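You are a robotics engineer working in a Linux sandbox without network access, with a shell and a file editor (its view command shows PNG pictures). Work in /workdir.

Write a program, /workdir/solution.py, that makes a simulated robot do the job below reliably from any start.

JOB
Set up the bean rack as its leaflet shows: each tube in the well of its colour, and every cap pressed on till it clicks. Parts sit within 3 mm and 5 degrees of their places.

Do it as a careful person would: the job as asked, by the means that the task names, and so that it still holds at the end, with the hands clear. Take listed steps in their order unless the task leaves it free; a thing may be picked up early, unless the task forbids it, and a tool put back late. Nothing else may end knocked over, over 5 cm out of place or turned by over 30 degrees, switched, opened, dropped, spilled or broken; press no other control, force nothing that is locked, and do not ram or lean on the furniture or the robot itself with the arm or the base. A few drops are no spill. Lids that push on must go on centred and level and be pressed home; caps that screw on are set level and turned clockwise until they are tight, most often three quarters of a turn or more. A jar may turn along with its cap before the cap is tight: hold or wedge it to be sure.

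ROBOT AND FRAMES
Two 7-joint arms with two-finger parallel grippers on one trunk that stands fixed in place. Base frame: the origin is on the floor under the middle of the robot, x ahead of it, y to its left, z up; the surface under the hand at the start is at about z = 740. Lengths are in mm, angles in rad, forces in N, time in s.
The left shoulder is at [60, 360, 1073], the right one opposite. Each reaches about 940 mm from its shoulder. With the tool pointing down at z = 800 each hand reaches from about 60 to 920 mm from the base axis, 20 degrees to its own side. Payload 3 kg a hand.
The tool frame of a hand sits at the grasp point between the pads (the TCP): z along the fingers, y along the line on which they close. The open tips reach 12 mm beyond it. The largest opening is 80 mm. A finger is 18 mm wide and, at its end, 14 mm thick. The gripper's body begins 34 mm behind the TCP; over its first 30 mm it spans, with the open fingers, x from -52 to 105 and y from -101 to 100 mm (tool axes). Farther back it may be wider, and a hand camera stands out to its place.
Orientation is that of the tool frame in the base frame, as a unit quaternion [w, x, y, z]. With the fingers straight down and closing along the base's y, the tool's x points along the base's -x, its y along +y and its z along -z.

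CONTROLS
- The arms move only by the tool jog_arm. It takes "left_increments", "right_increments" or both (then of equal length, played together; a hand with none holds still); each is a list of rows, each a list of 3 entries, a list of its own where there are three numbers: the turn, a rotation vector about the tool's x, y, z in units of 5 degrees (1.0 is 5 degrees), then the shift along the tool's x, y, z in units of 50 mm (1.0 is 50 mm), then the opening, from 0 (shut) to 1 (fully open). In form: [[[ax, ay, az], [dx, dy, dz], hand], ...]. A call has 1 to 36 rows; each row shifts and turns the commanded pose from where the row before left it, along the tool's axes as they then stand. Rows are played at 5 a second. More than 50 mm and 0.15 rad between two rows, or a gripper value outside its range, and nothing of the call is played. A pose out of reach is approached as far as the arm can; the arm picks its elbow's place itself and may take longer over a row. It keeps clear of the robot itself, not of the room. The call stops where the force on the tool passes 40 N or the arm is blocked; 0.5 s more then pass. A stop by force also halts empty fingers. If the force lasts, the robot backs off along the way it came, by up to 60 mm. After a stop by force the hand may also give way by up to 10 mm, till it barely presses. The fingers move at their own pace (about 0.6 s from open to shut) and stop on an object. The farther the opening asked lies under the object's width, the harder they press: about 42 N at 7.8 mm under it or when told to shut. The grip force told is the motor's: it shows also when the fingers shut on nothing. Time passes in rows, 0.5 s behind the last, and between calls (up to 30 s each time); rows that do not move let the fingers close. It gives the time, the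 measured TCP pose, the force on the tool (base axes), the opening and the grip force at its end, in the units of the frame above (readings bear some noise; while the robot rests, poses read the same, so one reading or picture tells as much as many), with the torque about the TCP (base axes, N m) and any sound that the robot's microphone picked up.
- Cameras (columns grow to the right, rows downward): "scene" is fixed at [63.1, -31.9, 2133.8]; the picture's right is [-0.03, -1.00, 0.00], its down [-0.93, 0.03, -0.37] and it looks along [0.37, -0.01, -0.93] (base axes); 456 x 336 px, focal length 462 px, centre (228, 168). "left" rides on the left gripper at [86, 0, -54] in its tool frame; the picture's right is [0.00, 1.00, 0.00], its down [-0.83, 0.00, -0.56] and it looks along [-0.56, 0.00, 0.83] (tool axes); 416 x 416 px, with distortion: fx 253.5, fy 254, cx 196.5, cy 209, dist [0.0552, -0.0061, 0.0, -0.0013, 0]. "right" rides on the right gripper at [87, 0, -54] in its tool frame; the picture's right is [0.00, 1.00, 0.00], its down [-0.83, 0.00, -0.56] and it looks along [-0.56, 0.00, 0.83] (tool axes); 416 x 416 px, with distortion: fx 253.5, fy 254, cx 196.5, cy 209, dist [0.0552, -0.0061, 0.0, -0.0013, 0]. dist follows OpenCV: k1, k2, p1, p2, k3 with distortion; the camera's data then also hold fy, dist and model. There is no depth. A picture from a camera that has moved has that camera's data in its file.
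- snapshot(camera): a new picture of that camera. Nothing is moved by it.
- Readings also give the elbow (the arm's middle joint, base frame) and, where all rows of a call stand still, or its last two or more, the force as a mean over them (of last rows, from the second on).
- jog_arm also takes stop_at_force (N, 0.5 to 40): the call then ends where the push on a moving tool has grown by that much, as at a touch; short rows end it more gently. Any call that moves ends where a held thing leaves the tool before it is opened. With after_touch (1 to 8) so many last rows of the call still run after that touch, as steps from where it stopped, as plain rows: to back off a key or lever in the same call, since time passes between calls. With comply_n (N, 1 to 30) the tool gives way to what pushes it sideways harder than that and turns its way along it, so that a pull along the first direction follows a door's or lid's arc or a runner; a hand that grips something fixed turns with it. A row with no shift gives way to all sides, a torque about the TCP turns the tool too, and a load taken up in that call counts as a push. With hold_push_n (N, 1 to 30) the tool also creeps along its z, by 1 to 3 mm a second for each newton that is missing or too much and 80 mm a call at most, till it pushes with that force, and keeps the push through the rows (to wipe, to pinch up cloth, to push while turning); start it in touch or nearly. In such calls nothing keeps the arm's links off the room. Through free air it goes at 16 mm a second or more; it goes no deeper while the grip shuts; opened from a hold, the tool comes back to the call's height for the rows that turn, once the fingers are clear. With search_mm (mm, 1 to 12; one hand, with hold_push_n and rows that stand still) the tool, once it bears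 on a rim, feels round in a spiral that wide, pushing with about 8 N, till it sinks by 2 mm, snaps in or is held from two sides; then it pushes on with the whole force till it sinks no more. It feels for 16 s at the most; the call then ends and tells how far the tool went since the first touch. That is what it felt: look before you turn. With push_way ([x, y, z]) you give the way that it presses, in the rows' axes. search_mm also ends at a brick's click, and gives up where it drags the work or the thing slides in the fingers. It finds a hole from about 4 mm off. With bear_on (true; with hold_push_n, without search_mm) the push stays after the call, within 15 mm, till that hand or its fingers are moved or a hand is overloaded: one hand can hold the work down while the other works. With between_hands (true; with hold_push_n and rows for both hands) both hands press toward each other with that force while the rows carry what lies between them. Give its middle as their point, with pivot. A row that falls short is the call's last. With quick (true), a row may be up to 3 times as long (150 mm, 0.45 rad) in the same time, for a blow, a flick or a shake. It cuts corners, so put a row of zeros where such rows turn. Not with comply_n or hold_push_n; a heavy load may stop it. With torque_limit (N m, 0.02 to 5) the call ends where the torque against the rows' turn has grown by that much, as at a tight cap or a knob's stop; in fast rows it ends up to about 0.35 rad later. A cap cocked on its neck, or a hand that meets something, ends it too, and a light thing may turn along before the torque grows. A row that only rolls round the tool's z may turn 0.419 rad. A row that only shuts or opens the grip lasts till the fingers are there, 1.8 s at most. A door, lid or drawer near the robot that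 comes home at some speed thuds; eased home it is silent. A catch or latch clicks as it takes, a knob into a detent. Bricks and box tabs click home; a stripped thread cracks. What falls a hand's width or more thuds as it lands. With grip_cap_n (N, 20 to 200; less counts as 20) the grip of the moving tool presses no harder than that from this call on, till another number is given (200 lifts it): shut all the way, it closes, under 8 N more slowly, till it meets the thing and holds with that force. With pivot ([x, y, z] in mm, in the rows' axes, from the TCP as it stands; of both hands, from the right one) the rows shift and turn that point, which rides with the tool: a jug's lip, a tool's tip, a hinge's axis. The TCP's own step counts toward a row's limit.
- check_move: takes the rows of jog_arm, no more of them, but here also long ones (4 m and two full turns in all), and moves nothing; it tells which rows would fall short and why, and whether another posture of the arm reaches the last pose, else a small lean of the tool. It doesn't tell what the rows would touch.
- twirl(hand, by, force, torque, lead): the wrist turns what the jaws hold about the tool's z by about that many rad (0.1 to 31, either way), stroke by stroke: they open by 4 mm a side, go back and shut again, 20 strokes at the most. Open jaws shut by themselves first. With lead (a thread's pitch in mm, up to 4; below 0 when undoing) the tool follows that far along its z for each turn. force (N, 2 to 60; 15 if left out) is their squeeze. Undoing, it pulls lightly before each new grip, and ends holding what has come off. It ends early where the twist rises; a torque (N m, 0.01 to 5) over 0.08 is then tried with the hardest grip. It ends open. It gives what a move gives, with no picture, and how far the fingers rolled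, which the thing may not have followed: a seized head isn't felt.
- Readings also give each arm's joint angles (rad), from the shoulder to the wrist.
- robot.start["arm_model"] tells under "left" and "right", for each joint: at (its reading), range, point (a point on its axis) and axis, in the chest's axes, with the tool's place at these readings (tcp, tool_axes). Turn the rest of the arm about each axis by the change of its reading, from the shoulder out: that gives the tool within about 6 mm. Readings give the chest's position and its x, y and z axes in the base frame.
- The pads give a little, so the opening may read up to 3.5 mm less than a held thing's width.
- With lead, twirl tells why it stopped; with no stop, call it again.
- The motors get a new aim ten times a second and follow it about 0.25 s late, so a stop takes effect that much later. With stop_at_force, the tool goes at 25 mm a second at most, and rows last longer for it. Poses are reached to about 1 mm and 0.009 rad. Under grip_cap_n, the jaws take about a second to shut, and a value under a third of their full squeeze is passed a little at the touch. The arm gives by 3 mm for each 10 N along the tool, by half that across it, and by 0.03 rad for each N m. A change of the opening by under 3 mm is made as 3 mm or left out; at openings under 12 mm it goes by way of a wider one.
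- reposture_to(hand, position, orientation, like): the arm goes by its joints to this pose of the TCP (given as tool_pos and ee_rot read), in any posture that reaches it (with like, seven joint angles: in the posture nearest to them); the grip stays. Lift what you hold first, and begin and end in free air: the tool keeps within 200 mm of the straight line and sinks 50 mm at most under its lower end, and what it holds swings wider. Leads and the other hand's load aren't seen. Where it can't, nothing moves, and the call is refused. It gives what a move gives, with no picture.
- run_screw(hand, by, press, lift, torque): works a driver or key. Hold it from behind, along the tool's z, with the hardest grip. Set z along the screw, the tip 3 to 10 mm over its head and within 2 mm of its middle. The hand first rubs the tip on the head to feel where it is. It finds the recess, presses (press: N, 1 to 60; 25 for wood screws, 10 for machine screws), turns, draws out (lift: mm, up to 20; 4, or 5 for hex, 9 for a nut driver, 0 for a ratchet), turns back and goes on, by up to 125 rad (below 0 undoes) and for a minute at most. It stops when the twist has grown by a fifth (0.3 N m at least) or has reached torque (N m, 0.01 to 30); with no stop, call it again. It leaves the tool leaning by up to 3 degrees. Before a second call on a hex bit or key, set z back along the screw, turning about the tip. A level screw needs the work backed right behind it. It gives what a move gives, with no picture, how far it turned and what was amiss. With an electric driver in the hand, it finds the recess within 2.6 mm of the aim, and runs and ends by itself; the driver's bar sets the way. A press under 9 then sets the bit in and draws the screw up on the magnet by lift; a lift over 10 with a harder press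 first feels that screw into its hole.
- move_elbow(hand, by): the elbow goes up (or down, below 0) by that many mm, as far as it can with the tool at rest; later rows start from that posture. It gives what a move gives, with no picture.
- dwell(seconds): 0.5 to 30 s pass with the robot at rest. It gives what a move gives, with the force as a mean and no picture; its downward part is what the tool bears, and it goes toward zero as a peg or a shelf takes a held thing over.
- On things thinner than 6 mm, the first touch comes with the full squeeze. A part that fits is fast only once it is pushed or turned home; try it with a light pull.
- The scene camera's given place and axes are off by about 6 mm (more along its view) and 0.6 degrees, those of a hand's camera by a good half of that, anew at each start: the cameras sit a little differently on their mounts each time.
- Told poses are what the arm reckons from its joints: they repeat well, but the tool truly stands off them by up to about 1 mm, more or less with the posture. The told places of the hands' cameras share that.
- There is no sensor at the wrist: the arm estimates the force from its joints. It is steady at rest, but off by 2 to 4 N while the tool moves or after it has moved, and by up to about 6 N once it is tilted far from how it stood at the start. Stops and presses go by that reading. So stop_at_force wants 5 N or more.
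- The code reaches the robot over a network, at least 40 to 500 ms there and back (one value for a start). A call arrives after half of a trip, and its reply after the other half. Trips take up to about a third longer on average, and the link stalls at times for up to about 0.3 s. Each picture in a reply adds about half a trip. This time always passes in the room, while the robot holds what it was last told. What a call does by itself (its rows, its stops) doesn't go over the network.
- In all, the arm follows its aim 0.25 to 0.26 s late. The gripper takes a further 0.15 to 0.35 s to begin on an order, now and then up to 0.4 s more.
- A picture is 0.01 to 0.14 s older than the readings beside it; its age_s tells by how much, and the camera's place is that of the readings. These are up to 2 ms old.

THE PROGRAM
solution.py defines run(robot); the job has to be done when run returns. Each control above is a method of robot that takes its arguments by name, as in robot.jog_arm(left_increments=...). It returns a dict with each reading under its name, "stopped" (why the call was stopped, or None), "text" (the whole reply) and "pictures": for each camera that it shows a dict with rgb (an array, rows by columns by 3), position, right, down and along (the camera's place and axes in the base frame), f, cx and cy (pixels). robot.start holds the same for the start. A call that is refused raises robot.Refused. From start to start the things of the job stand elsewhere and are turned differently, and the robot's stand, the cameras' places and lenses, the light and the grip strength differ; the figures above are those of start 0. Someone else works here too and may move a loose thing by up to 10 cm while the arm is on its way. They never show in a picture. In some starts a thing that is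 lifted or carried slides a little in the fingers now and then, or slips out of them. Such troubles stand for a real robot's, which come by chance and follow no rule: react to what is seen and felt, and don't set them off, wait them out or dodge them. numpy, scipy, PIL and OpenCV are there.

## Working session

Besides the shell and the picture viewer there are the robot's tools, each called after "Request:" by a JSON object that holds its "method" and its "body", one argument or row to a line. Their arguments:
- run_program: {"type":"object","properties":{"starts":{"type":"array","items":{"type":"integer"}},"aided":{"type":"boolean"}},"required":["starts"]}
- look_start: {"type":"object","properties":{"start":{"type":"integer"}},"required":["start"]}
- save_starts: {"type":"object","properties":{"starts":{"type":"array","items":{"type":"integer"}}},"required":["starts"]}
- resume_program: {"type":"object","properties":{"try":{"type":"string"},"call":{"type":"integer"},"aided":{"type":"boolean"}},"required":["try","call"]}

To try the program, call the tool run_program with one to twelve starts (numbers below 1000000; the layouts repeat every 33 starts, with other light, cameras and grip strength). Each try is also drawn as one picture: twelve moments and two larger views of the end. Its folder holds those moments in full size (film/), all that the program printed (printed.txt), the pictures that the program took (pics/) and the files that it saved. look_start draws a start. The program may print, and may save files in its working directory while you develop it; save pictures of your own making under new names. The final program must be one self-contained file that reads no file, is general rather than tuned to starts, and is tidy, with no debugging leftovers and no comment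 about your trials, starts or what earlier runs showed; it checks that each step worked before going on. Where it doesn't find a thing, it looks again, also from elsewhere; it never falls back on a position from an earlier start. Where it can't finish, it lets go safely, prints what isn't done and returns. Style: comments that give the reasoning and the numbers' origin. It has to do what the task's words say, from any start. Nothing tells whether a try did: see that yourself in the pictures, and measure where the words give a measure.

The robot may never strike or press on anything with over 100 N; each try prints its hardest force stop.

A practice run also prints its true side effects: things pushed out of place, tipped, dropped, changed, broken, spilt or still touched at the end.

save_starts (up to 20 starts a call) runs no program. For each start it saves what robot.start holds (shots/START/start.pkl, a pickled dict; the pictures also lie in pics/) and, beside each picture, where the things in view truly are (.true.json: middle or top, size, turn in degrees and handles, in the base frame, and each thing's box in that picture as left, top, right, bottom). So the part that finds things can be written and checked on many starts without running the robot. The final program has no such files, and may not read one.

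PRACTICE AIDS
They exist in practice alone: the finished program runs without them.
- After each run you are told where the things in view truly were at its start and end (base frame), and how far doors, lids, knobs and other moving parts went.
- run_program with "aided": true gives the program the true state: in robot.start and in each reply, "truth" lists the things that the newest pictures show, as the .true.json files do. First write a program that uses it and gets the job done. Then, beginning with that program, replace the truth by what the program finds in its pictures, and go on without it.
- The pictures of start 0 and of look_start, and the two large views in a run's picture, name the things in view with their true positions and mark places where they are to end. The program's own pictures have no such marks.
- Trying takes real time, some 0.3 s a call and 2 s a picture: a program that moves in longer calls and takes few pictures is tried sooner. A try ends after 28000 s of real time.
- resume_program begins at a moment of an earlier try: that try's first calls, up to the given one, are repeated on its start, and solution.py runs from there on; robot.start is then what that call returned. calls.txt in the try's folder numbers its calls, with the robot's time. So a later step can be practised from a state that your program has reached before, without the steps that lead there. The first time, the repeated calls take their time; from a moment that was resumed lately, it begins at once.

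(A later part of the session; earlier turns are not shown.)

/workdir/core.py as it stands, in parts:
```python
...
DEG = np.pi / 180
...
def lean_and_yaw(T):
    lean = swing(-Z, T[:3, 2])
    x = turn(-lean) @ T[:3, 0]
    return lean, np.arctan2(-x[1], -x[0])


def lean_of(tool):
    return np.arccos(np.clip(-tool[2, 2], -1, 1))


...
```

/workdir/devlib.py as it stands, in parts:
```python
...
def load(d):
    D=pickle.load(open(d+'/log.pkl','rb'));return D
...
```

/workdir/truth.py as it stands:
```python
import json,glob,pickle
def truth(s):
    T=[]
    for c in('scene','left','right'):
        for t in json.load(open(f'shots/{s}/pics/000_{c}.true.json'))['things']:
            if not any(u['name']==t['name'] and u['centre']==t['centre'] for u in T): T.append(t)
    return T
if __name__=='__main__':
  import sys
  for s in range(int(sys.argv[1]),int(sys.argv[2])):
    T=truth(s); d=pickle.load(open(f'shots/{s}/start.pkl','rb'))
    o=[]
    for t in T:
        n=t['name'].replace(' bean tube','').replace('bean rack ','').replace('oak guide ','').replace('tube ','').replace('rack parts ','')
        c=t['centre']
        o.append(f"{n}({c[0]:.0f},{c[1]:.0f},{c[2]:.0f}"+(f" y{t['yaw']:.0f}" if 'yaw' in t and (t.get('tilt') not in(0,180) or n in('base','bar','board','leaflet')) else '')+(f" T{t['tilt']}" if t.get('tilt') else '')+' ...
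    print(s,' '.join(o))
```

```bash
cd /workdir && cat t29.py t30.py; python3 t30.py | head -70
```

```text
from t28 import *
def one(d):
    cv2.setNumThreads(1);out=[]
    L=load(d)['log']
    for i,l in enumerate(L):
        if l['tag'] not in('line_up','hand_over','see_offer') or not l['truth']: continue
        r=room_of(l);u=next((p for p in r.caps if p.hand),None);ts=get(l['truth'],'tube cap')
        if not u or not ts: continue
        tool=l['tool'] if l['tag']!='see_offer' else L[i-1]['tool'];v=mk(l)
        if l['tag']=='see_offer':
            for box in hand_boxes(35)[:4]: v.hide(apply(tool,corners(box)))
        g=u.grip;P=tool@g;t=min(ts,key=lambda t:np.linalg.norm(t['centre']-P[:3,3]))
        def err(T): return round(np.linalg.norm(T[:3,3]-t['centre']),1),round(abs(np.degrees(np.arccos(np.clip(T[2,2],-1,1)))-t['tilt']))
        if err(P)[0]>25: continue
        row=[d[-3:],i,l['tag'],err(P)]
        for o in (cap_outline,anyo):
            u.outline=o;res=[u.fit([v],P,GRIPPED,(3,2,1.5),tool)]
            for angle,along,across in itertools.product((0,-10,10,-20,20),(0,6,12,18,-6),(0,-7,7)):
                res.append(u.fit([v],tool@pose((across,0,along),turn(Y*angle*DEG))@g,SLID,(5,3,2,1.5),tool))
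            row.append(np.array([(x[1],x[2],*err(x[0]),u.displacement(P,x[0])) for x in res]))
        out.append(row)
    return out
if __name__=='__main__':
    R=sum(Pool(2).map(one,sorted(glob.glob('runs/02[01]_*')+glob.glob('runs/01[789]_*')),1),[]);pickle.dump(R,open('data/capgrips.pkl','wb'))
import pickle,numpy as np
np.set_printoptions(suppress=True,precision=2,linewidth=200)
R=pickle.load(open('data/capgrips.pkl','rb'));print(len(R))
def f(x): return f"{x[0]:.2f}/{x[1]:.0f} e{x[2]:.1f},{x[3]:.0f}"
for r in R:
    o=[]
    for a in r[4:]:
        m=(a[:,0]-.3)*a[:,1];k=1+m[1:].argmax();o.append((a[0],a[k],m[k]/max(m[0],1)))
    if r[3][0]>3.5 or r[3][1]>6 or any(x[2]>1.25 and (x[1][2]>3.5 or x[1][3]>6) for x in o): print(r[0],r[1],r[2][:4],f"P{r[3][0]},{r[3][1]}",*[f"| {f(a)} > {f(b)} d{b[4]:.0f} x{c:.1f}" for a,b,c in o])
292
t67 40 line P2.4,7 | 0.68/38 e1.8,7 > 0.94/36 e0.6,3 d6 x1.6 | 0.74/39 e1.7,7 > 0.95/38 e0.6,3 d6 x1.4
t73 41 line P5.8,7 | 0.50/36 e3.5,7 > 0.91/34 e0.6,3 d10 x2.9 | 0.53/36 e3.5,7 > 0.91/34 e0.6,3 d10 x2.5
t75 65 line P7.5,11 | 0.51/41 e5.7,11 > 0.92/39 e1.5,3 d11 x2.8 | 0.51/41 e5.6,11 > 0.95/38 e1.5,3 d11 x2.8
t75 66 line P9.4,15 | 0.55/40 e9.5,15 > 0.92/38 e1.4,3 d15 x2.4 | 0.53/40 e9.7,15 > 0.92/37 e1.4,3 d15 x2.5
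t76 108 line P3.4,16 | 0.65/40 e2.7,16 > 0.85/41 e2.7,0 d7 x1.6 | 0.57/40 e2.5,16 > 0.85/41 e2.5,0 d7 x2.1
t78 50 hand P1.0,0 | 0.40/43 e1.5,0 > 0.45/47 e3.7,1 d4 x1.7 | 0.67/46 e2.7,0 > 0.75/48 e4.7,1 d5 x1.3
t78 55 line P1.6,1 | 0.58/38 e0.9,1 > 0.86/37 e1.1,1 d3 x2.0 | 0.74/38 e1.0,0 > 0.80/59 e66.0,15 d68 x1.8
t80 74 line P1.1,0 | 0.65/34 e0.8,2 > 0.71/38 e4.7,31 d14 x1.3 | 0.79/34 e0.6,2 > 0.91/33 e5.6,2 d7 x1.2
t81 68 line P2.0,5 | 0.66/38 e2.4,5 > 0.86/37 e3.1,17 d9 x1.5 | 0.71/38 e2.5,4 > 0.95/37 e1.6,0 d2 x1.5
t81 69 line P3.0,10 | 0.74/35 e2.8,12 > 0.78/40 e11.9,14 d13 x1.2 | 0.89/35 e2.8,12 > 0.92/38 e2.1,1 d11 x1.2
t81 81 hand P0.5,0 | 0.65/46 e2.2,0 > 0.78/46 e3.5,0 d3 x1.4 | 0.57/46 e1.8,0 > 0.63/57 e17.4,0 d20 x1.5
t81 82 see_ P3.1,0 | 0.27/41 e2.7,0 > 0.62/37 e13.6,0 d17 x11.9 | 0.42/38 e1.7,0 > 0.87/39 e3.3,0 d6 x4.8
t81 83 line P4.1,2 | 0.16/37 e2.9,2 > 0.97/39 e1.0,0 d5 x26.3 | 0.14/36 e3.0,2 > 0.97/39 e1.0,0 d5 x26.3
t85 51 hand P1.7,0 | 0.69/45 e1.6,0 > 0.77/47 e3.7,0 d5 x1.3 | 0.71/45 e1.1,0 > 0.74/46 e3.4,0 d5 x1.1
t85 52 see_ P1.6,0 | 0.35/37 e0.7,0 > 0.72/39 e4.2,0 d8 x8.6 | 0.70/37 e1.3,0 > 0.70/44 e5.2,0 d9 x1.2
t86 71 hand P0.9,0 | 0.38/45 e1.0,0 > 0.44/54 e14.2,0 d15 x2.2 | 0.59/46 e1.9,0 > 0.69/49 e5.5,0 d7 x1.5
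t86 72 hand P13.9,2 | 0.37/54 e14.1,2 > 0.65/43 e1.5,0 d15 x4.0 | 0.44/54 e14.1,2 > 0.98/48 e5.8,0 d15 x4.2
t86 73 hand P1.5,0 | 0.55/44 e1.4,0 > 0.60/48 e5.5,1 d7 x1.4 | 0.64/44 e1.6,0 > 0.79/47 e5.4,0 d6 x1.5
t86 74 see_ P1.4,0 | 0.42/36 e2.2,0 > 0.61/38 e6.0,1 d7 x2.8 | 0.86/37 e0.8,0 > 0.79/39 e2.0,1 d3 x0.9
t86 78 hand P1.2,1 | 0.38/45 e2.5,0 > 0.50/46 e5.1,0 d4 x2.6 | 0.69/45 e3.5,0 > 0.74/47 e5.5,0 d5 x1.2
t86 79 see_ P5.1,0 | 0.17/40 e4.2,0 > 0.68/34 e7.2,1 d12 x12.8 | 0.17/41 e4.5,0 > 0.80/35 e0.5,1 d6 x17.5
t86 80 line P3.9,1 | 0.19/36 e3.0,0 > 0.97/38 e1.4,1 d5 x25.6 | 0.22/36 e3.3,0 > 0.92/38 e1.4,1 d5 x23.6
t87 85 line P3.0,1 | 0.50/38 e2.6,1 > 0.73/41 e7.8,23 d13 x2.3 | 0.82/39 e3.3,2 > 0.92/39 e2.9,4 d2 x1.2
t88 86 line P0.5,0 | 0.86/36 e1.2,2 > 0.75/52 e20.7,23 d26 x1.2 | 0.78/36 e1.2,1 > 0.82/51 e17.6,23 d23 x1.6
t90 197 hand P0.4,0 | 0.33/46 e1.2,0 > 0.47/47 e4.6,2 d5 x6.6 | 0.72/47 e2.3,0 > 0.74/47 e4.8,0 d5 x1.1
t92 238 hand P0.5,0 | 0.61/44 e1.8,0 > 0.64/47 e4.4,2 d5 x1.2 | 0.78/45 e1.7,0 > 0.91/45 e3.9,1 d4 x1.3
t92 239 see_ P2.6,0 | 0.50/36 e2.1,1 > 0.55/38 e12.9,0 d12 x1.3 | 0.61/36 e1.5,0 > 0.80/35 e1.5,2 d5 x1.6
t92 260 line P1.6,0 | 0.76/38 e1.9,1 > 0.81/42 e6.8,4 d7 x1.2 | 0.66/38 e3.1,0 > 0.88/42 e6.4,4 d6 x1.8
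t93 105 hand P1.1,1 | 0.47/45 e1.7,1 > 0.63/46 e4.2,2 d5 x2.0 | 0.72/46 e2.2,0 > 0.85/47 e3.9,1 d5 x1.3
t93 106 see_ P1.7,1 | 0.37/38 e1.2,1 > 0.62/39 e5.4,4 d7 x4.7 | 0.71/38 e1.0,1 > 0.77/39 e1.5,2 d2 x1.2
t94 223 hand P2.4,0 | 0.55/47 e0.7,0 > 0.81/52 e4.4,0 d6 x2.2 | 0.66/47 e1.1,0 > 0.79/52 e3.8,0 d6 x1.5
t94 224 hand P4.4,0 | 0.78/51 e3.8,0 > 0.80/50 e3.3,0 d1 x1.0 | 0.86/50 e3.5,0 > 0.85/53 e3.3,0 d1 x1.0
t94 225 see_ P3.8,0 | 0.40/40 e2.5,0 > 0.71/41 e8.9,0 d11 x4.2 | 0.45/40 e2.5,0 > 0.85/40 e3.0,0 d6 x3.7
t96 77 line P3.3,12 | 0.36/39 e5.5,12 > 0.62/42 e14.2,2 d17 x5.8 | 0.49/39 e4.9,12 > 0.79/38 e2.8,2 d5 x2.5
t96 89 hand P1.4,0 | 0.36/44 e1.2,0 > 0.48/50 e8.1,0 d11 x3.2 | 0.58/45 e1.2,0 > 0.69/48 e4.6,1 d6 x1.5
t96 108 hand P0.8,0 | 0.37/46 e1.3,1 > 0.67/51 e6.9,2 d8 x5.8 | 0.53/47 e1.7,1 > 0.71/51 e6.8,1 d8 x1.9
t96 109 see_ P0.8,0 | 0.50/40 e1.0,0 > 0.62/40 e10.5,5 d13 x1.6 | 0.74/39 e1.0,0 > 0.79/43 e1.5,0 d1 x1.2
123 62 line P2.1,4 | 0.64/36 e1.8,4 > 0.81/36 e2.5,21 d11 x1.5 | 0.72/36 e1.8,4 > 0.97/36 e2.1,22 d10 x1.6
123 63 line P2.7,7 | 0.92/26 e2.5,8 > 1.00/36 e1.3,1 d11 x1.6 | 0.92/26 e2.5,8 > 1.00/36 e1.3,1 d11 x1.6
126 69 hand P0.9,0 | 0.47/47 e3.1,1 > 0.63/49 e7.5,2 d8 x2.1 | 0.51/47 e3.6,0 > 0.71/49 e6.3,0 d6 x2.1
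126 74 hand P1.1,0 | 0.76/42 e3.2,0 > 0.85/47 e4.4,0 d4 x1.3 | 0.76/42 e3.1,0 > 0.83/46 e4.2,0 d4 x1.2
126 75 see_ P4.4,0 | 0.27/37 e3.8,0 > 0.70/40 e2.2,0 d7 x16.0 | 0.31/35 e4.5,0 > 0.87/38 e1.1,0 d5 x21.6
103 83 hand P0.4,0 | 0.55/51 e2.4,0 > 0.78/54 e4.0,1 d4 x2.0 | 0.94/49 e0.8,1 > 0.96/50 e1.0,1 d1 x1.1
103 84 hand P11.3,15 | 0.81/32 e11.4,15 > 0.87/47 e10.6,14 d1 x1.6 | 0.66/29 e9.1,15 > 0.92/49 e0.6,1 d15 x2.9
103 85 see_ P10.6,14 | 0.29/41 e10.7,14 > 0.95/38 e2.8,4 d19 x24.6 | 0.24/41 e10.3,14 > 0.89/38 e3.6,4 d19 x22.6
103 86 hand P3.0,3 | 0.53/47 e1.0,3 > 0.79/52 e3.6,0 d8 x2.3 | 0.85/48 e1.4,1 > 0.89/54 e3.3,0 d7 x1.2
103 136 hand P0.6,0 | 0.53/43 e0.9,0 > 0.67/42 e20.9,1 d25 x1.5 | 0.54/46 e2.6,1 > 0.74/47 e1.9,0 d2 x1.9
103 137 see_ P0.9,0 | 0.53/38 e2.1,0 > 0.62/39 e17.3,0 d21 x1.4 | 0.58/38 e1.4,0 > 0.79/39 e3.7,0 d5 x1.8
104 43 see_ P0.6,0 | 0.54/37 e1.3,0 > 0.69/39 e5.0,3 d6 x1.7 | 0.75/36 e2.3,0 > 0.89/36 e4.8,1 d5 x1.3
104 50 hand P1.5,0 | 0.48/42 e0.8,0 > 0.62/47 e3.6,1 d5 x2.0 | 0.74/43 e0.9,0 > 0.85/47 e3.1,0 d5 x1.4
104 51 see_ P0.8,0 | 0.32/38 e0.6,0 > 0.65/40 e14.1,0 d15 x14.0 | 0.66/35 e2.0,0 > 0.78/36 e3.7,2 d5 x1.4
106 37 line P2.1,1 | 0.74/35 e1.3,1 > 0.95/38 e3.6,6 d4 x1.6 | 0.74/35 e1.3,1 > 0.95/38 e3.7,6 d4 x1.6
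106 60 hand P1.6,1 | 0.51/45 e2.8,1 > 0.58/45 e6.1,1 d6 x1.3 | 0.53/45 e3.6,1 > 0.79/47 e6.0,1 d6 x2.2
106 61 see_ P2.8,1 | 0.40/35 e2.7,1 > 0.76/33 e3.8,2 d7 x4.3 | 0.46/35 e2.8,1 > 0.85/33 e2.5,0 d6 x3.3
106 62 line P4.6,1 | 0.50/36 e2.8,2 > 1.00/36 e1.4,1 d4 x3.5 | 0.44/36 e3.0,2 > 0.94/36 e1.2,1 d4 x4.5
108 47 line P3.4,1 | 0.64/36 e1.4,1 > 0.74/35 e2.6,32 d13 x1.3 | 0.75/36 e1.9,1 > 0.91/35 e0.7,1 d3 x1.3
110 40 line P1.0,0 | 0.63/35 e0.2,0 > 0.78/46 e15.9,18 d22 x1.9 | 0.72/36 e0.4,0 > 0.97/35 e0.8,0 d3 x1.5
110 49 hand P1.1,0 | 0.55/44 e0.8,0 > 0.60/47 e4.0,1 d6 x1.3 | 0.62/47 e1.0,0 > 0.73/48 e3.3,0 d4 x1.4
111 56 hand P1.2,0 | 0.50/44 e2.6,0 > 0.57/47 e5.2,1 d5 x1.5 | 0.70/46 e2.7,0 > 0.78/49 e5.9,0 d6 x1.3
111 57 see_ P2.6,0 | 0.43/37 e1.8,0 > 0.62/39 e5.9,2 d9 x2.5 | 0.58/36 e1.8,0 > 0.86/36 e4.8,1 d7 x2.0
135 52 see_ P1.6,0 | 0.49/35 e5.0,0 > 0.52/44 e17.0,0 d20 x1.5 | 0.44/36 e1.7,0 > 0.73/37 e6.4,0 d7 x3.1
t99 70 hand P0.5,0 | 0.51/45 e0.8,1 > 0.79/48 e2.8,1 d3 x2.5 | 0.53/47 e1.5,1 > 0.69/49 e5.3,2 d6 x1.8
t99 71 see_ P2.8,1 | 0.28/36 e2.5,1 > 0.57/42 e13.9,3 d15 x11.4 | 0.43/37 e1.8,1 > 0.75/40 e3.3,2 d5 x3.7
```

```bash
cd /workdir && cat > t31.py <<'E'
import pickle,numpy as np
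R=pickle.load(open('data/capgrips.pkl','rb'))
def rule(r,which,least_share,ratio,floor,pen=0,nmax=9):
    a=r[4+which] if which<2 else r[4+(r[2]!='line_up')]
    m=(a[:,0]-.3)*np.minimum(a[:,1],nmax*a[0,1])-pen*a[:,4]*(np.arange(len(a))>0)
    best=0;least=ratio*m[0]+3
    for k in range(1,len(a)):
        if m[k]>max(m[best],least) and a[k,0]>least_share and a[k,1]>25: best=k
        if a[best,0]>.85 and a[best,1]>.85*a[0,1]: break
    return (a[best,2],a[best,3]) if a[best,0]>floor else r[3]
for tag in('line_up','hand_over','see_offer'):
    S=[r for r in R if r[2]==tag];P=np.array([r[3] for r in S]);print(tag,len(S),'prior rms %.2f >3:%d >5:%d tilt>6:%d'%(np.sqrt((P[:,0]**2).mean()),(P[:,0]>3).sum(),(P[:,0]>5).sum(),(P[:,1]>6).sum()))
    for which in(0,1):
      for ls in(.78,.85,.9):
        for floor in (.4,.7):
            E=np.array([rule(r,which,ls,1.12,floor) for r in S])
            print(' ',which,ls,floor,'rms %.2f >3:%d >5:%d tilt>6:%d'%(np.sqrt((E[:,0]**2).mean()),(E[:,0]>3).sum(),(E[:,0]>5).sum(),(E[:,1]>6).sum()))
E
python3 t31.py; cat t28.py | head -30
```

```text
line_up 240 prior rms 1.84 >3:12 >5:3 tilt>6:8
  0 0.78 0.4 rms 1.51 >3:3 >5:0 tilt>6:5
  0 0.78 0.7 rms 1.53 >3:4 >5:0 tilt>6:5
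  0 0.85 0.4 rms 1.50 >3:3 >5:0 tilt>6:5
  0 0.85 0.7 rms 1.52 >3:4 >5:0 tilt>6:5
  0 0.9 0.4 rms 1.50 >3:2 >5:0 tilt>6:4
  0 0.9 0.7 rms 1.53 >3:4 >5:0 tilt>6:4
  1 0.78 0.4 rms 1.46 >3:2 >5:0 tilt>6:3
  1 0.78 0.7 rms 1.46 >3:2 >5:0 tilt>6:3
  1 0.85 0.4 rms 1.48 >3:3 >5:0 tilt>6:4
  1 0.85 0.7 rms 1.47 >3:3 >5:0 tilt>6:4
  1 0.9 0.4 rms 1.49 >3:4 >5:0 tilt>6:5
  1 0.9 0.7 rms 1.47 >3:4 >5:0 tilt>6:5
hand_over 29 prior rms 3.65 >3:3 >5:2 tilt>6:1
  0 0.78 0.4 rms 4.50 >3:9 >5:3 tilt>6:2
  0 0.78 0.7 rms 4.42 >3:8 >5:3 tilt>6:2
  0 0.85 0.4 rms 4.40 >3:7 >5:3 tilt>6:3
  0 0.85 0.7 rms 4.31 >3:6 >5:3 tilt>6:3
  0 0.9 0.4 rms 3.99 >3:6 >5:3 tilt>6:1
  0 0.9 0.7 rms 3.93 >3:5 >5:3 tilt>6:1
  1 0.78 0.4 rms 3.06 >3:11 >5:3 tilt>6:0
  1 0.78 0.7 rms 2.76 >3:9 >5:3 tilt>6:0
  1 0.85 0.4 rms 2.57 >3:9 >5:1 tilt>6:0
  1 0.85 0.7 rms 2.17 >3:6 >5:1 tilt>6:0
  1 0.9 0.4 rms 2.44 >3:7 >5:1 tilt>6:0
  1 0.9 0.7 rms 2.00 >3:4 >5:1 tilt>6:0
see_offer 23 prior rms 3.20 >3:5 >5:2 tilt>6:1
  0 0.78 0.4 rms 2.68 >3:6 >5:1 tilt>6:0
  0 0.78 0.7 rms 2.46 >3:5 >5:1 tilt>6:0
  0 0.85 0.4 rms 2.69 >3:6 >5:1 tilt>6:0
  0 0.85 0.7 rms 2.46 >3:5 >5:1 tilt>6:0
  0 0.9 0.4 rms 2.60 >3:5 >5:1 tilt>6:0
  0 0.9 0.7 rms 2.36 >3:4 >5:1 tilt>6:0
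  1 0.78 0.4 rms 2.66 >3:6 >5:0 tilt>6:0
  1 0.78 0.7 rms 2.61 >3:6 >5:0 tilt>6:0
  1 0.85 0.4 rms 2.65 >3:6 >5:1 tilt>6:0
  1 0.85 0.7 rms 2.76 >3:7 >5:1 tilt>6:0
  1 0.9 0.4 rms 3.06 >3:3 >5:2 tilt>6:1
  1 0.9 0.7 rms 3.23 >3:5 >5:2 tilt>6:1
from devlib import *
from multiprocessing import Pool
# see_grip for caps, with variants of the outline; truth from aided logs
def anyo(eye): return [p[:3]+('any' if p[3]=='white' else p[3],) for p in cap_outline(eye)]
def allany(eye): return [p[:3]+('any',) for p in cap_outline(eye)]
class A_: pass
def one(d):
    cv2.setNumThreads(1);out=[]
    L=load(d)['log']
    for i,l in enumerate(L):
        if l['tag'] not in('line_up','hand_over','see_offer') or not l['truth']: continue
        r=room_of(l);u=next((p for p in r.caps if p.hand),None);ts=get(l['truth'],'tube cap')
        if not u or not ts: continue
        tool=l['tool'] if l['tag']!='see_offer' else L[i-1]['tool'];v=mk(l)
        if l['tag']=='see_offer':
            for box in hand_boxes(35)[:4]: v.hide(apply(tool,corners(box)))
        g=u.grip;P=tool@g;t=min(ts,key=lambda t:np.linalg.norm(t['centre']-P[:3,3]))
        def err(T): return round(np.linalg.norm(T[:3,3]-t['centre']),1),round(abs(np.degrees(np.arccos(np.clip(T[2,2],-1,1)))-t['tilt']))
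        if err(P)[0]>25: continue
        j=Job.__new__(Job);j.arms=A_();j.arms.pose=lambda h:tool;row=[d[-3:],i,l['tag'],err(P)]
        for o in (cap_outline,anyo,allany):
            u.outline=o;u.grip=g;j.see_grip(u,v);row.append(err(tool@u.grip))
        out.append(row)
    return out
if __name__=='__main__':
    R=sum(Pool(2).map(one,sorted(glob.glob('runs/02[01]_*')),1),[]);pickle.dump(R,open('data/capgrips.pkl','wb'))
    for tag in('line_up','hand_over','see_offer'):
        E=np.array([r[3:] for r in R if r[2]==tag]);print(tag,len(E),'mean',E.mean(0).ravel(),'bad',((E[...,0]>3.5)|(E[...,1]>6)).sum(0))
    for r in R:
        if any(e[0]>3.5 or e[1]>6 for e in r[3:]): print(*r[:3],np.ravel(r[3:]))
```

```bash
cd /workdir && cat tr.py tr2.py; d=$(ls -d runs/021_*103); grep -v "fit " $d/dbg.txt | grep -n "" | sed -n '/cap for the/,$p' | cut -c1-190 | head -120
```

```text
import sys,re
# tr.py dir [n_before] [max troubles] : context of each trouble
d=sys.argv[1];nb=int(sys.argv[2]) if len(sys.argv)>2 else 7;mx=int(sys.argv[3]) if len(sys.argv)>3 else 3;sk=int(sys.argv[4]) if len(sys.argv)>4 else 0
L=open(d+'/dbg.txt').read().split('\n');last=-1;n=0
L=[re.sub(r'stopped in row (\d+).*',r'stop\1',re.sub(r' +',' ',l)).replace('jog_arm ','').replace('cap for the ','cap:') for l in L]
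for k,l in enumerate(L):
    if '!! step' in l or '!! survey' in l:
        n+=1
        if n<=sk: continue
        if n>mx+sk: break
        for x in L[max(last+1,k-nb):k+1]: print(x[:150])
        print();last=k
import sys,re
# tr2.py dir from_call to_call : compact log
d=sys.argv[1];a,b=int(sys.argv[2]),int(sys.argv[3]);n=0;prev=None
for l in open(d+'/dbg.txt'):
    m=re.search(r'#(\d+)',l);n=int(m.group(1)) if m else n
    if a<=n<=b:
        l=re.sub(r'stopped in row (\d+).*',r'stop\1',re.sub(r' +',' ',l.rstrip())).replace('jog_arm ','').replace('cap for the ','cap:')
        key=re.match(r' fit (see_grip|see_on_rack|look_again) v\d+',l);key=key and key.group(0)
        if not(key and key==prev): print(l[:int(sys.argv[4]) if len(sys.argv)>4 else 130])
        prev=key
77:#249 t584 step cap for the red tube
78:    hollow look_again -0.07
79:  #252 t596 close_on cap for the red tube right [ 545.4 -142.8  761.3] y162 l31
80:    #254 jog_arm right [ 544.6 -142.8  761.9] F[-0.5 -0.4  0.9] gap48.1  stopped in row 9 (right hand): the force on the tool changed by as much as was asked; the commanded pose now l
81:    gap 35.1 grip [0.3 0.  6.4] q [ 0.5  0.6 -0.1  2.2 -2.1  0.2 -0.4]
82:  #258 t608 lower cap for the red tube
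83:    #261 jog_arm right [384.7  91.6 848.4] F[-0.9  1.2  2.1] gap34.9  stopped in row 15 (right hand): the force on the tool changed by as much as was asked; the commanded pose now 
84:    -> True left [-0.   0.2  1. ] [384.7  91.6 848.4] y120 l5
85:  #261 t615 press right
86:    #262 jog_arm right [384.5  91.2 848.1] F[-1.4  1.1  6.8] gap34.9  
87:    #263 jog_arm right [385.6  92.3 848. ] F[-2.1 -1.1 13.1] gap34.9  
88:    #264 jog_arm right [385.4  92.6 847.6] F[-1.9 -0.1 19.2] gap34.9  
89:    #265 jog_arm right [385.4  92.5 846.2] F[-1.7 -2.  23.3] gap34.9 snap 
90:    #266 jog_arm right [384.5  91.6 846.3] F[-0.7  0.6  1.1] gap34.9  
91:#269 t624 step cap for the yellow tube
92:    hollow look_again -0.07
93:  #271 t629 close_on cap for the yellow tube right [ 656.6 -285.   769.4] y45 l0
94:    gap 34.7 grip [-0.7  0.   4.9] q [ 0.3  0.7 -0.1  2.   0.2  0.5 -0.8]
95:  #277 t642 lower cap for the yellow tube
96:    #280 jog_arm right [385.9  41.9 847. ] F[-0.9  0.5  3.4] gap34.7  stopped in row 14 (right hand): the force on the tool changed by as much as was asked; the commanded pose now 
97:    -> True left [0.7 0.9 0.9] [385.9  41.9 847. ] y90 l0
98:  #280 t648 press right
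99:    #281 jog_arm right [385.8  41.9 846.8] F[-1.  -0.1  6.3] gap34.7  
100:    #282 jog_arm right [386.4  42.3 846.3] F[-1.8 -0.5 14.6] gap34.7  
101:    #283 jog_arm right [386.1  42.1 845.5] F[-3.4 -2.3 20.5] gap34.7 snap 
102:    #284 jog_arm right [385.7  41.3 845.6] F[-0.5  0.8  2.6] gap34.7  
103:#287 t656 step cap for the green tube
104:    hollow look_again -0.61
105:  #290 t679 close_on cap for the green tube left [863.   45.4 757.9] y165 l30
106:    gap 34.9 grip [ 0.5  0.  10. ] q [ 0.2  1.4  0.3  0.8 -0.6  0.5 -2.7]
107:  #294 t686 hand_over cap for the green tube
108:    -> False
109:  #303 t725 leave cap for the green tube
110:  !! leave Trouble('there is no place to leave the cap for the green tube')
111:  !! step Trouble('there is no place to leave the cap for the green tube')
112:#303 t725 survey
113:  #303 t725 leave cap for the green tube
114:  !! leave Trouble('there is no place to leave the cap for the green tube')
115:  !! survey Refused('it found no way there; nothing moved')
116:#319 t760 survey
117:  #319 t760 leave cap for the green tube
118:  #321 t765 lower cap for the green tube
119:    #324 jog_arm left [631.4 187.6 774.3] F[0.1 0.8 1.9] gap34.9  stopped in row 6 (left hand): the force on the tool changed by as much as was asked; the commanded pose now li
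120:    -> True left [ 0.3 -0.   1.1] [631.4 187.6 774.3] y-60 l31
121:    hollow look_again -0.78
122:    #343 reposture_to left [ 604.5  329.8 1169.9] F[ 0.8 -1.1 -1.2] gap79.9  
123:  #357 t837 check_seats
124:  bas*[385  -9 760]z1.0 gui*[386  -9 802]z1.0 red*[385  91 801]z1.0 yel*[385  41 801]z1.0 gre*[386  -9 801]z1.0 blu*[386 -59 801]z1.0 pur*[ 387 -109  801]z1.0 cap*[385  91 843]z1.0 cap*[
125:#361 t846 step cap for the green tube
126:    hollow look_again -0.08
127:  #363 t857 close_on cap for the green tube right [ 681.2 -201.4  769.2] y60 l0
128:    gap 35.3 grip [0.6 0.  5.1] q [ 0.2  0.7  0.1  1.8 -0.1  0.6 -0.7]
129:  #369 t869 lower cap for the green tube
130:    #372 jog_arm right [385.3  -6.9 847. ] F[-1.   0.6  2.8] gap35.3  stopped in row 15 (right hand): the force on the tool changed by as much as was asked; the commanded pose now 
131:    -> True left [0.5 0.5 0.8] [385.3  -6.9 847. ] y91 l1
132:  #372 t876 press right
133:    #373 jog_arm right [385.5  -6.5 846.7] F[-1.6  0.2  7.9] gap35.3  
134:    #374 jog_arm right [385.2  -6.3 846.3] F[-1.8 -0.1 13.1] gap35.3  
135:    #375 jog_arm right [385.6  -6.  845.5] F[-3.6 -1.5 21. ] gap35.3 snap 
136:    #376 jog_arm right [385.3  -6.5 845.7] F[-0.7  1.4  1.4] gap35.3  
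137:#379 t883 step cap for the blue tube
138:    hollow look_again -0.08
139:  #381 t887 close_on cap for the blue tube right [ 585.6 -235.6  769.1] y60 l0
140:    gap 34.7 grip [-0.1  0.   5.5] q [ 0.1  0.5  0.1  2.2 -0.1  0.4 -0.7]
141:  #387 t898 lower cap for the blue tube
142:    #390 jog_arm right [385.7 -58.3 847.6] F[-0.5 -1.   1.6] gap34.7  stopped in row 15 (right hand): the force on the tool changed by as much as was asked; the commanded pose now 
143:    -> True left [0.6 0.2 0.6] [385.7 -58.3 847.6] y91 l1
144:  #390 t906 press right
145:    #391 jog_arm right [386.  -58.  847.4] F[-1.1 -1.2  7.7] gap34.7  
146:    #392 jog_arm right [387.  -57.1 846.7] F[-2.1 -1.7 14.2] gap34.7  
147:    #393 jog_arm right [386.6 -56.7 845.9] F[-2.8 -2.4 20.5] gap34.7 snap 
148:    #394 jog_arm right [386.2 -56.8 846.2] F[-0.9 -1.8  1. ] gap34.7  
149:#397 t913 step cap for the purple tube
150:    hollow look_again -0.67
151:  #400 t922 close_on cap for the purple tube left [628.1 193.1 770.6] y-60 l0
152:    gap 35.3 grip [-0.4  0.   5.6] q [ 0.1  0.6  0.1  2.  -0.2  0.5 -0.6]
153:  #404 t929 hand_over cap for the purple tube
154:    #405 jog_arm left [628.1 192.6 900.7] F[ 0.5 -0.4 -1.4] gap25.2  stopped in row 5 (left hand): the held thing left the tool; the commanded pose is now the measured one
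155:  !! hand_over Trouble('the cap for the purple tube has left the fingers')
156:  !! step Trouble('the cap for the purple tube has left the fingers')
157:#405 t933 survey
158:  #434 t992 check_seats
159:  bas*[385  -9 760]z1.0 gui*[386  -9 802]z1.0 red*[384  91 800]z1.0 yel*[385  41 801]z1.0 gre*[386  -9 801]z1.0 blu*[386 -59 801]z1.0 pur*[ 387 -109  801]z1.0 cap*[385  91 843]z1.0 cap*[
160:#438 t1005 step cap for the purple tube
161:    hollow look_again -0.68
162:  #441 t1021 close_on cap for the purple tube left [628.  192.3 770.6] y-60 l0
163:    gap 34.9 grip [-0.4  0.   5. ] q [ 0.1  0.6  0.2  2.  -0.2  0.5 -0.6]
164:  #445 t1028 hand_over cap for the purple tube
165:  #450 t1048 close_on cap for the purple tube right [488.9  -8.9 883.4] y87 l69
166:    gap 35.1 grip [1.6 0.  5.4] q [ 0.4  0.4  0.1  2.3  1.8  1.  -2.6]
167:    #455 jog_arm left [489.3  71.8 869.1] F[0.3 2.6 3.4] gap47.9  stopped in row 5 (left hand): the force on the tool passed its limit at 40 N (the readings are from after the 
168:  !! hand_over Trouble('the left arm did not get there: stopped in row 5 (left hand): the force on the tool passed its limit at 40 N (the readings are from after the stop); the commanded
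169:  !! step Trouble('the left arm did not get there: stopped in row 5 (left hand): the force on the tool passed its limit at 40 N (the readings are from after the stop); the commanded pose
170:#455 t1058 survey
171:  #455 t1058 leave cap for the purple tube
172:    #457 reposture_to left [ 605.1  329.6 1170.8] F[ 0.9  0.1 -0.9] gap47.9  
173:  #459 t1068 lower cap for the purple tube
174:    #462 jog_arm right [ 630.3 -155.3  769.4] F[-0.6 -1.3  1.3] gap35.1  stopped in row 7 (right hand): the force on the tool changed by as much as was asked; the commanded pose now l
175:    -> True left [-0.  -0.1  2.5] [ 630.3 -155.3  769.4] y87 l5
176:    hollow look_again -0.07
177:    #467 reposture_to right [ 604.8 -330.1 1169.9] F[-0.1  0.2  0.7] gap79.9  
178:  #496 t1142 check_seats
179:  bas*[385  -9 760]z1.0 gui*[386  -9 802]z1.0 red*[384  91 800]z1.0 yel*[385  41 801]z1.0 gre*[386  -9 801]z1.0 blu*[386 -59 801]z1.0 pur*[ 387 -109  801]z1.0 cap*[385  92 843]z1.0 cap*[
180:#500 t1155 step cap for the purple tube
181:    hollow look_again -0.07
182:  #502 t1166 close_on cap for the purple tube right [ 630.4 -156.7  769.2] y60 l0
183:    gap 35.3 grip [-0.2  0.   5.9] q [ 0.2  0.7  0.1  2.  -0.2  0.5 -0.6]
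184:  #508 t1178 lower cap for the purple tube
185:    #511 jog_arm right [ 387.1 -108.   847.9] F[-1.4 -1.2  3. ] gap35.3  stopped in row 15 (right hand): the force on the tool changed by as much as was asked; the commanded pose now 
186:    -> True left [0.3 0.6 0.6] [ 387.1 -108.   847.9] y76 l1
187:  #511 t1185 press right
188:    #512 jog_arm right [ 387.1 -107.7  847.3] F[-1.9 -1.9  8. ] gap35.3  
189:    #513 jog_arm right [ 387.1 -108.   846.4] F[-2.6 -3.1 13.4] gap35.3 snap 
190:    #514 jog_arm right [ 386.8 -108.2  846.5] F[-0.1 -1.2  2.2] gap35.3  
191:  #517 t1191 check_seats
192:END calls 522 clock 1202.1 pics 161 cpu 152
```

```bash
cd /workdir && d=$(ls -d runs/021_*103); sed -n '295,322p' $d/calls.txt | cut -c1-170; cat > t32.py <<'E'
from devlib import *
import sys
D=load(sys.argv[1]);np.set_printoptions(suppress=True,precision=1,linewidth=200)
for k,(h,q,T0,path,q1,r) in enumerate(D['jogs']):
    if int(sys.argv[2])<=k<=int(sys.argv[3]): 
        l,y=lean_and_yaw(path[-1]);print(k,h,path[-1][:3,3],round(y/DEG),round(lean_of(path[-1])/DEG),len(path),q1)
E
python3 t32.py $d 195 222; cat devlib.py
```

```text
295 697.7 s jog_arm
296 697.9 s snapshot
297 703.9 s jog_arm
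298 704.1 s snapshot
299 710.1 s jog_arm
300 710.4 s snapshot
301 716.4 s jog_arm
302 724.8 s jog_arm
303 725.0 s snapshot
304 731.0 s jog_arm
305 731.2 s snapshot
306 734.9 s jog_arm
307 735.1 s snapshot
308 739.3 s jog_arm
309 739.5 s snapshot
310 742.9 s jog_arm
311 743.1 s snapshot
312 747.8 s jog_arm
313 748.0 s snapshot
314 752.0 s jog_arm
315 752.3 s snapshot
316 755.3 s jog_arm
317 755.5 s snapshot
318 760.1 s jog_arm
319 764.7 s jog_arm
320 764.9 s snapshot
321 766.4 s jog_arm
322 767.9 s jog_arm
195 right [385.2  41.  840.1] 91 1 15 [ 0.7  0.3  0.1  2.3 -0.1  0.5 -0.6]
196 right [385.9  41.9 844.6] 90 0 2 [ 0.7  0.3  0.1  2.3 -0.1  0.5 -0.6]
197 right [385.9  41.9 841.1] 90 0 2 [ 0.7  0.3  0.1  2.3 -0.1  0.5 -0.6]
198 right [385.9  41.9 837.9] 90 0 2 [ 0.7  0.3  0.1  2.3 -0.1  0.5 -0.6]
199 right [386.1  42.1 846. ] 90 0 1 [ 0.7  0.3  0.1  2.3 -0.1  0.5 -0.6]
200 right [386.1  42.1 846. ] 90 0 1 [ 0.7  0.3  0.1  2.3 -0.1  0.5 -0.6]
201 right [386.1  42.1 921. ] 90 0 5 [ 0.7  0.1  0.2  2.3 -0.   0.7 -0.7]
202 right [ 605. -330. 1170.] 60 0 17 [ 0.3 -0.1 -0.2  1.9 -0.   1.3 -1. ]
203 left [819.8  57.8 835.6] 165 30 25 [ 0.2  1.   0.3  1.3 -0.7  0.3 -2.6]
204 left [841.2  51.3 796.9] 165 30 3 [ 0.2  1.2  0.3  1.1 -0.6  0.4 -2.6]
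205 left [863.   45.4 757.9] 165 30 9 [ 0.2  1.4  0.3  0.8 -0.6  0.5 -2.7]
206 left [863.   45.4 757.9] 165 30 1 [ 0.2  1.4  0.3  0.8 -0.6  0.5 -2.7]
207 left [863.   45.4 769.9] 165 30 3 [ 0.2  1.4  0.3  0.9 -0.6  0.5 -2.7]
208 left [490.   0. 980.] -110 45 22 [-0.7  0.4  1.3  2.3  0.6  0.7 -1.9]
209 left [490.   0. 880.] -90 45 9 [-0.5  0.7  1.2  2.4  0.8  0.1 -1.9]
210 right [ 489.6 -113.7  874.5] 0 90 23 [ 0.3  0.5 -0.2  2.4  1.7  1.6 -1.3]
211 right [ 605. -330. 1170.] 60 0 23 [ 0.3 -0.  -0.2  1.9 -0.   1.3 -1. ]
212 left [490.   0. 980.] -50 60 12 [-0.7  0.5  1.2  2.2  0.9  0.8 -1.1]
213 left [ 420.  230. 1080.] 0 10 18 [-0.8 -0.8  1.   2.4  0.6  1.5 -0.2]
214 left [ 690.  260. 1040.] 0 10 14 [-2.2 -0.7  2.   1.5  0.6  1.5 -0.2]
215 left [ 680.  280. 1020.] -90 0 17 [-2.2 -0.4  2.2  1.8  0.4  1.1 -1.7]
216 left [ 560.  120. 1020.] -160 0 13 [-1.9 -0.1  2.3  2.1  0.1  1.  -2.4]
217 left [500. 110. 990.] -70 25 19 [-1.7 -0.3  2.2  2.  -0.1  1.3 -0.7]
218 left [560.  20. 990.] 0 0 16 [-1.7 -0.4  2.2  1.9  0.4  1.   0.3]
219 left [ 640.  160. 1020.] 55 0 11 [-1.8 -0.5  2.   1.9  0.5  1.1  0.9]
220 left [ 605.  330. 1170.] -60 0 19 [-1.8  0.2  1.9  1.9 -0.2  1.3 -0.8]
221 left [631.  187.5 837.6] -60 31 17 [-2.1 -0.9  2.3  1.7  0.3  1.2 -0.9]
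222 left [631.1 187.6 793.2] -60 31 3 [-2.1 -1.   2.3  1.6  0.4  1.2 -0.9]
import sys,glob,pickle,json,re,time
src=''.join(open(f).read() for f in sorted(glob.glob('/workdir/src/*.py')))
open('/workdir/core.py','w').write(src)
from core import *
import core
np.set_printoptions(suppress=True,precision=1,linewidth=200)
from truth import truth as _truth
def truth(s):
    s%=33;T=_truth(s)
    if s<7: T+= [t for t in _truth(s+33) if not any(u['name']==t['name'] for u in T)]
    return T
def load(d):
    D=pickle.load(open(d+'/log.pkl','rb'));return D
def surveys(): return [(int(d.split('start')[1]),d) for d in sorted(glob.glob('runs/007_*'))]
def views_of(log,mounts=None):
    m=mounts or {h:np.eye(4) for h in HANDS}
    return [View(l['picture'],l['hand'],l['tool'],l['gap'],m) for l in log],m
def draw(v,items,scale=2):
    im=cv2.resize(v.rgb[...,::-1].astype(np.uint8),None,fx=scale,fy=scale,interpolation=cv2.INTER_CUBIC)
    for outline,T in items:
        for p in outline(inverse(T)[:3]@v.camera[:,3]):
            if len(p[0]):
                q=v.project(apply(T,p[0]));ok=sample(v.free,q)>.99
                for u,o in zip(q,ok):
                    if np.isfinite(u).all(): cv2.circle(im,tuple(np.round(((u+.5)*scale-.5)*8).astype(int)),8,(0,255,0) if o else (0,0,255),-1,cv2.LINE_AA,3)
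    return im
def get(T,n): return [t for t in T if t['name'].startswith(n)]
def yawof(v): return np.degrees(np.arctan2(v[1],v[0]))
def run_views(d):
    L=load(d)['log'];V=[]
    for l in L:
        p=dict(l['picture']);p['rgb']=cv2.imdecode(p['rgb'],1);V.append(View(p,l['hand'],l['tool'],l['gap'],l['mounts']))
    return L,V
def room_of(l):
    r=Room()
    for p in r.parts: p.T,p.hand,p.grip,p.seated=l['parts'][p.name]
    return r
def mk(l):
    p=dict(l['picture']);p['rgb']=cv2.imdecode(p['rgb'],1);return View(p,l['hand'],l['tool'],l['gap'],l['mounts'])
def crop(im,v,point,half,scale):
    u=(v.project(np.array(point))*scale).astype(int);im=cv2.copyMakeBorder(im,half,half,half,half,cv2.BORDER_CONSTANT)
    u=np.clip(u,0,416*scale).astype(int);return im[u[1]:u[1]+2*half,u[0]:u[0]+2*half]
```

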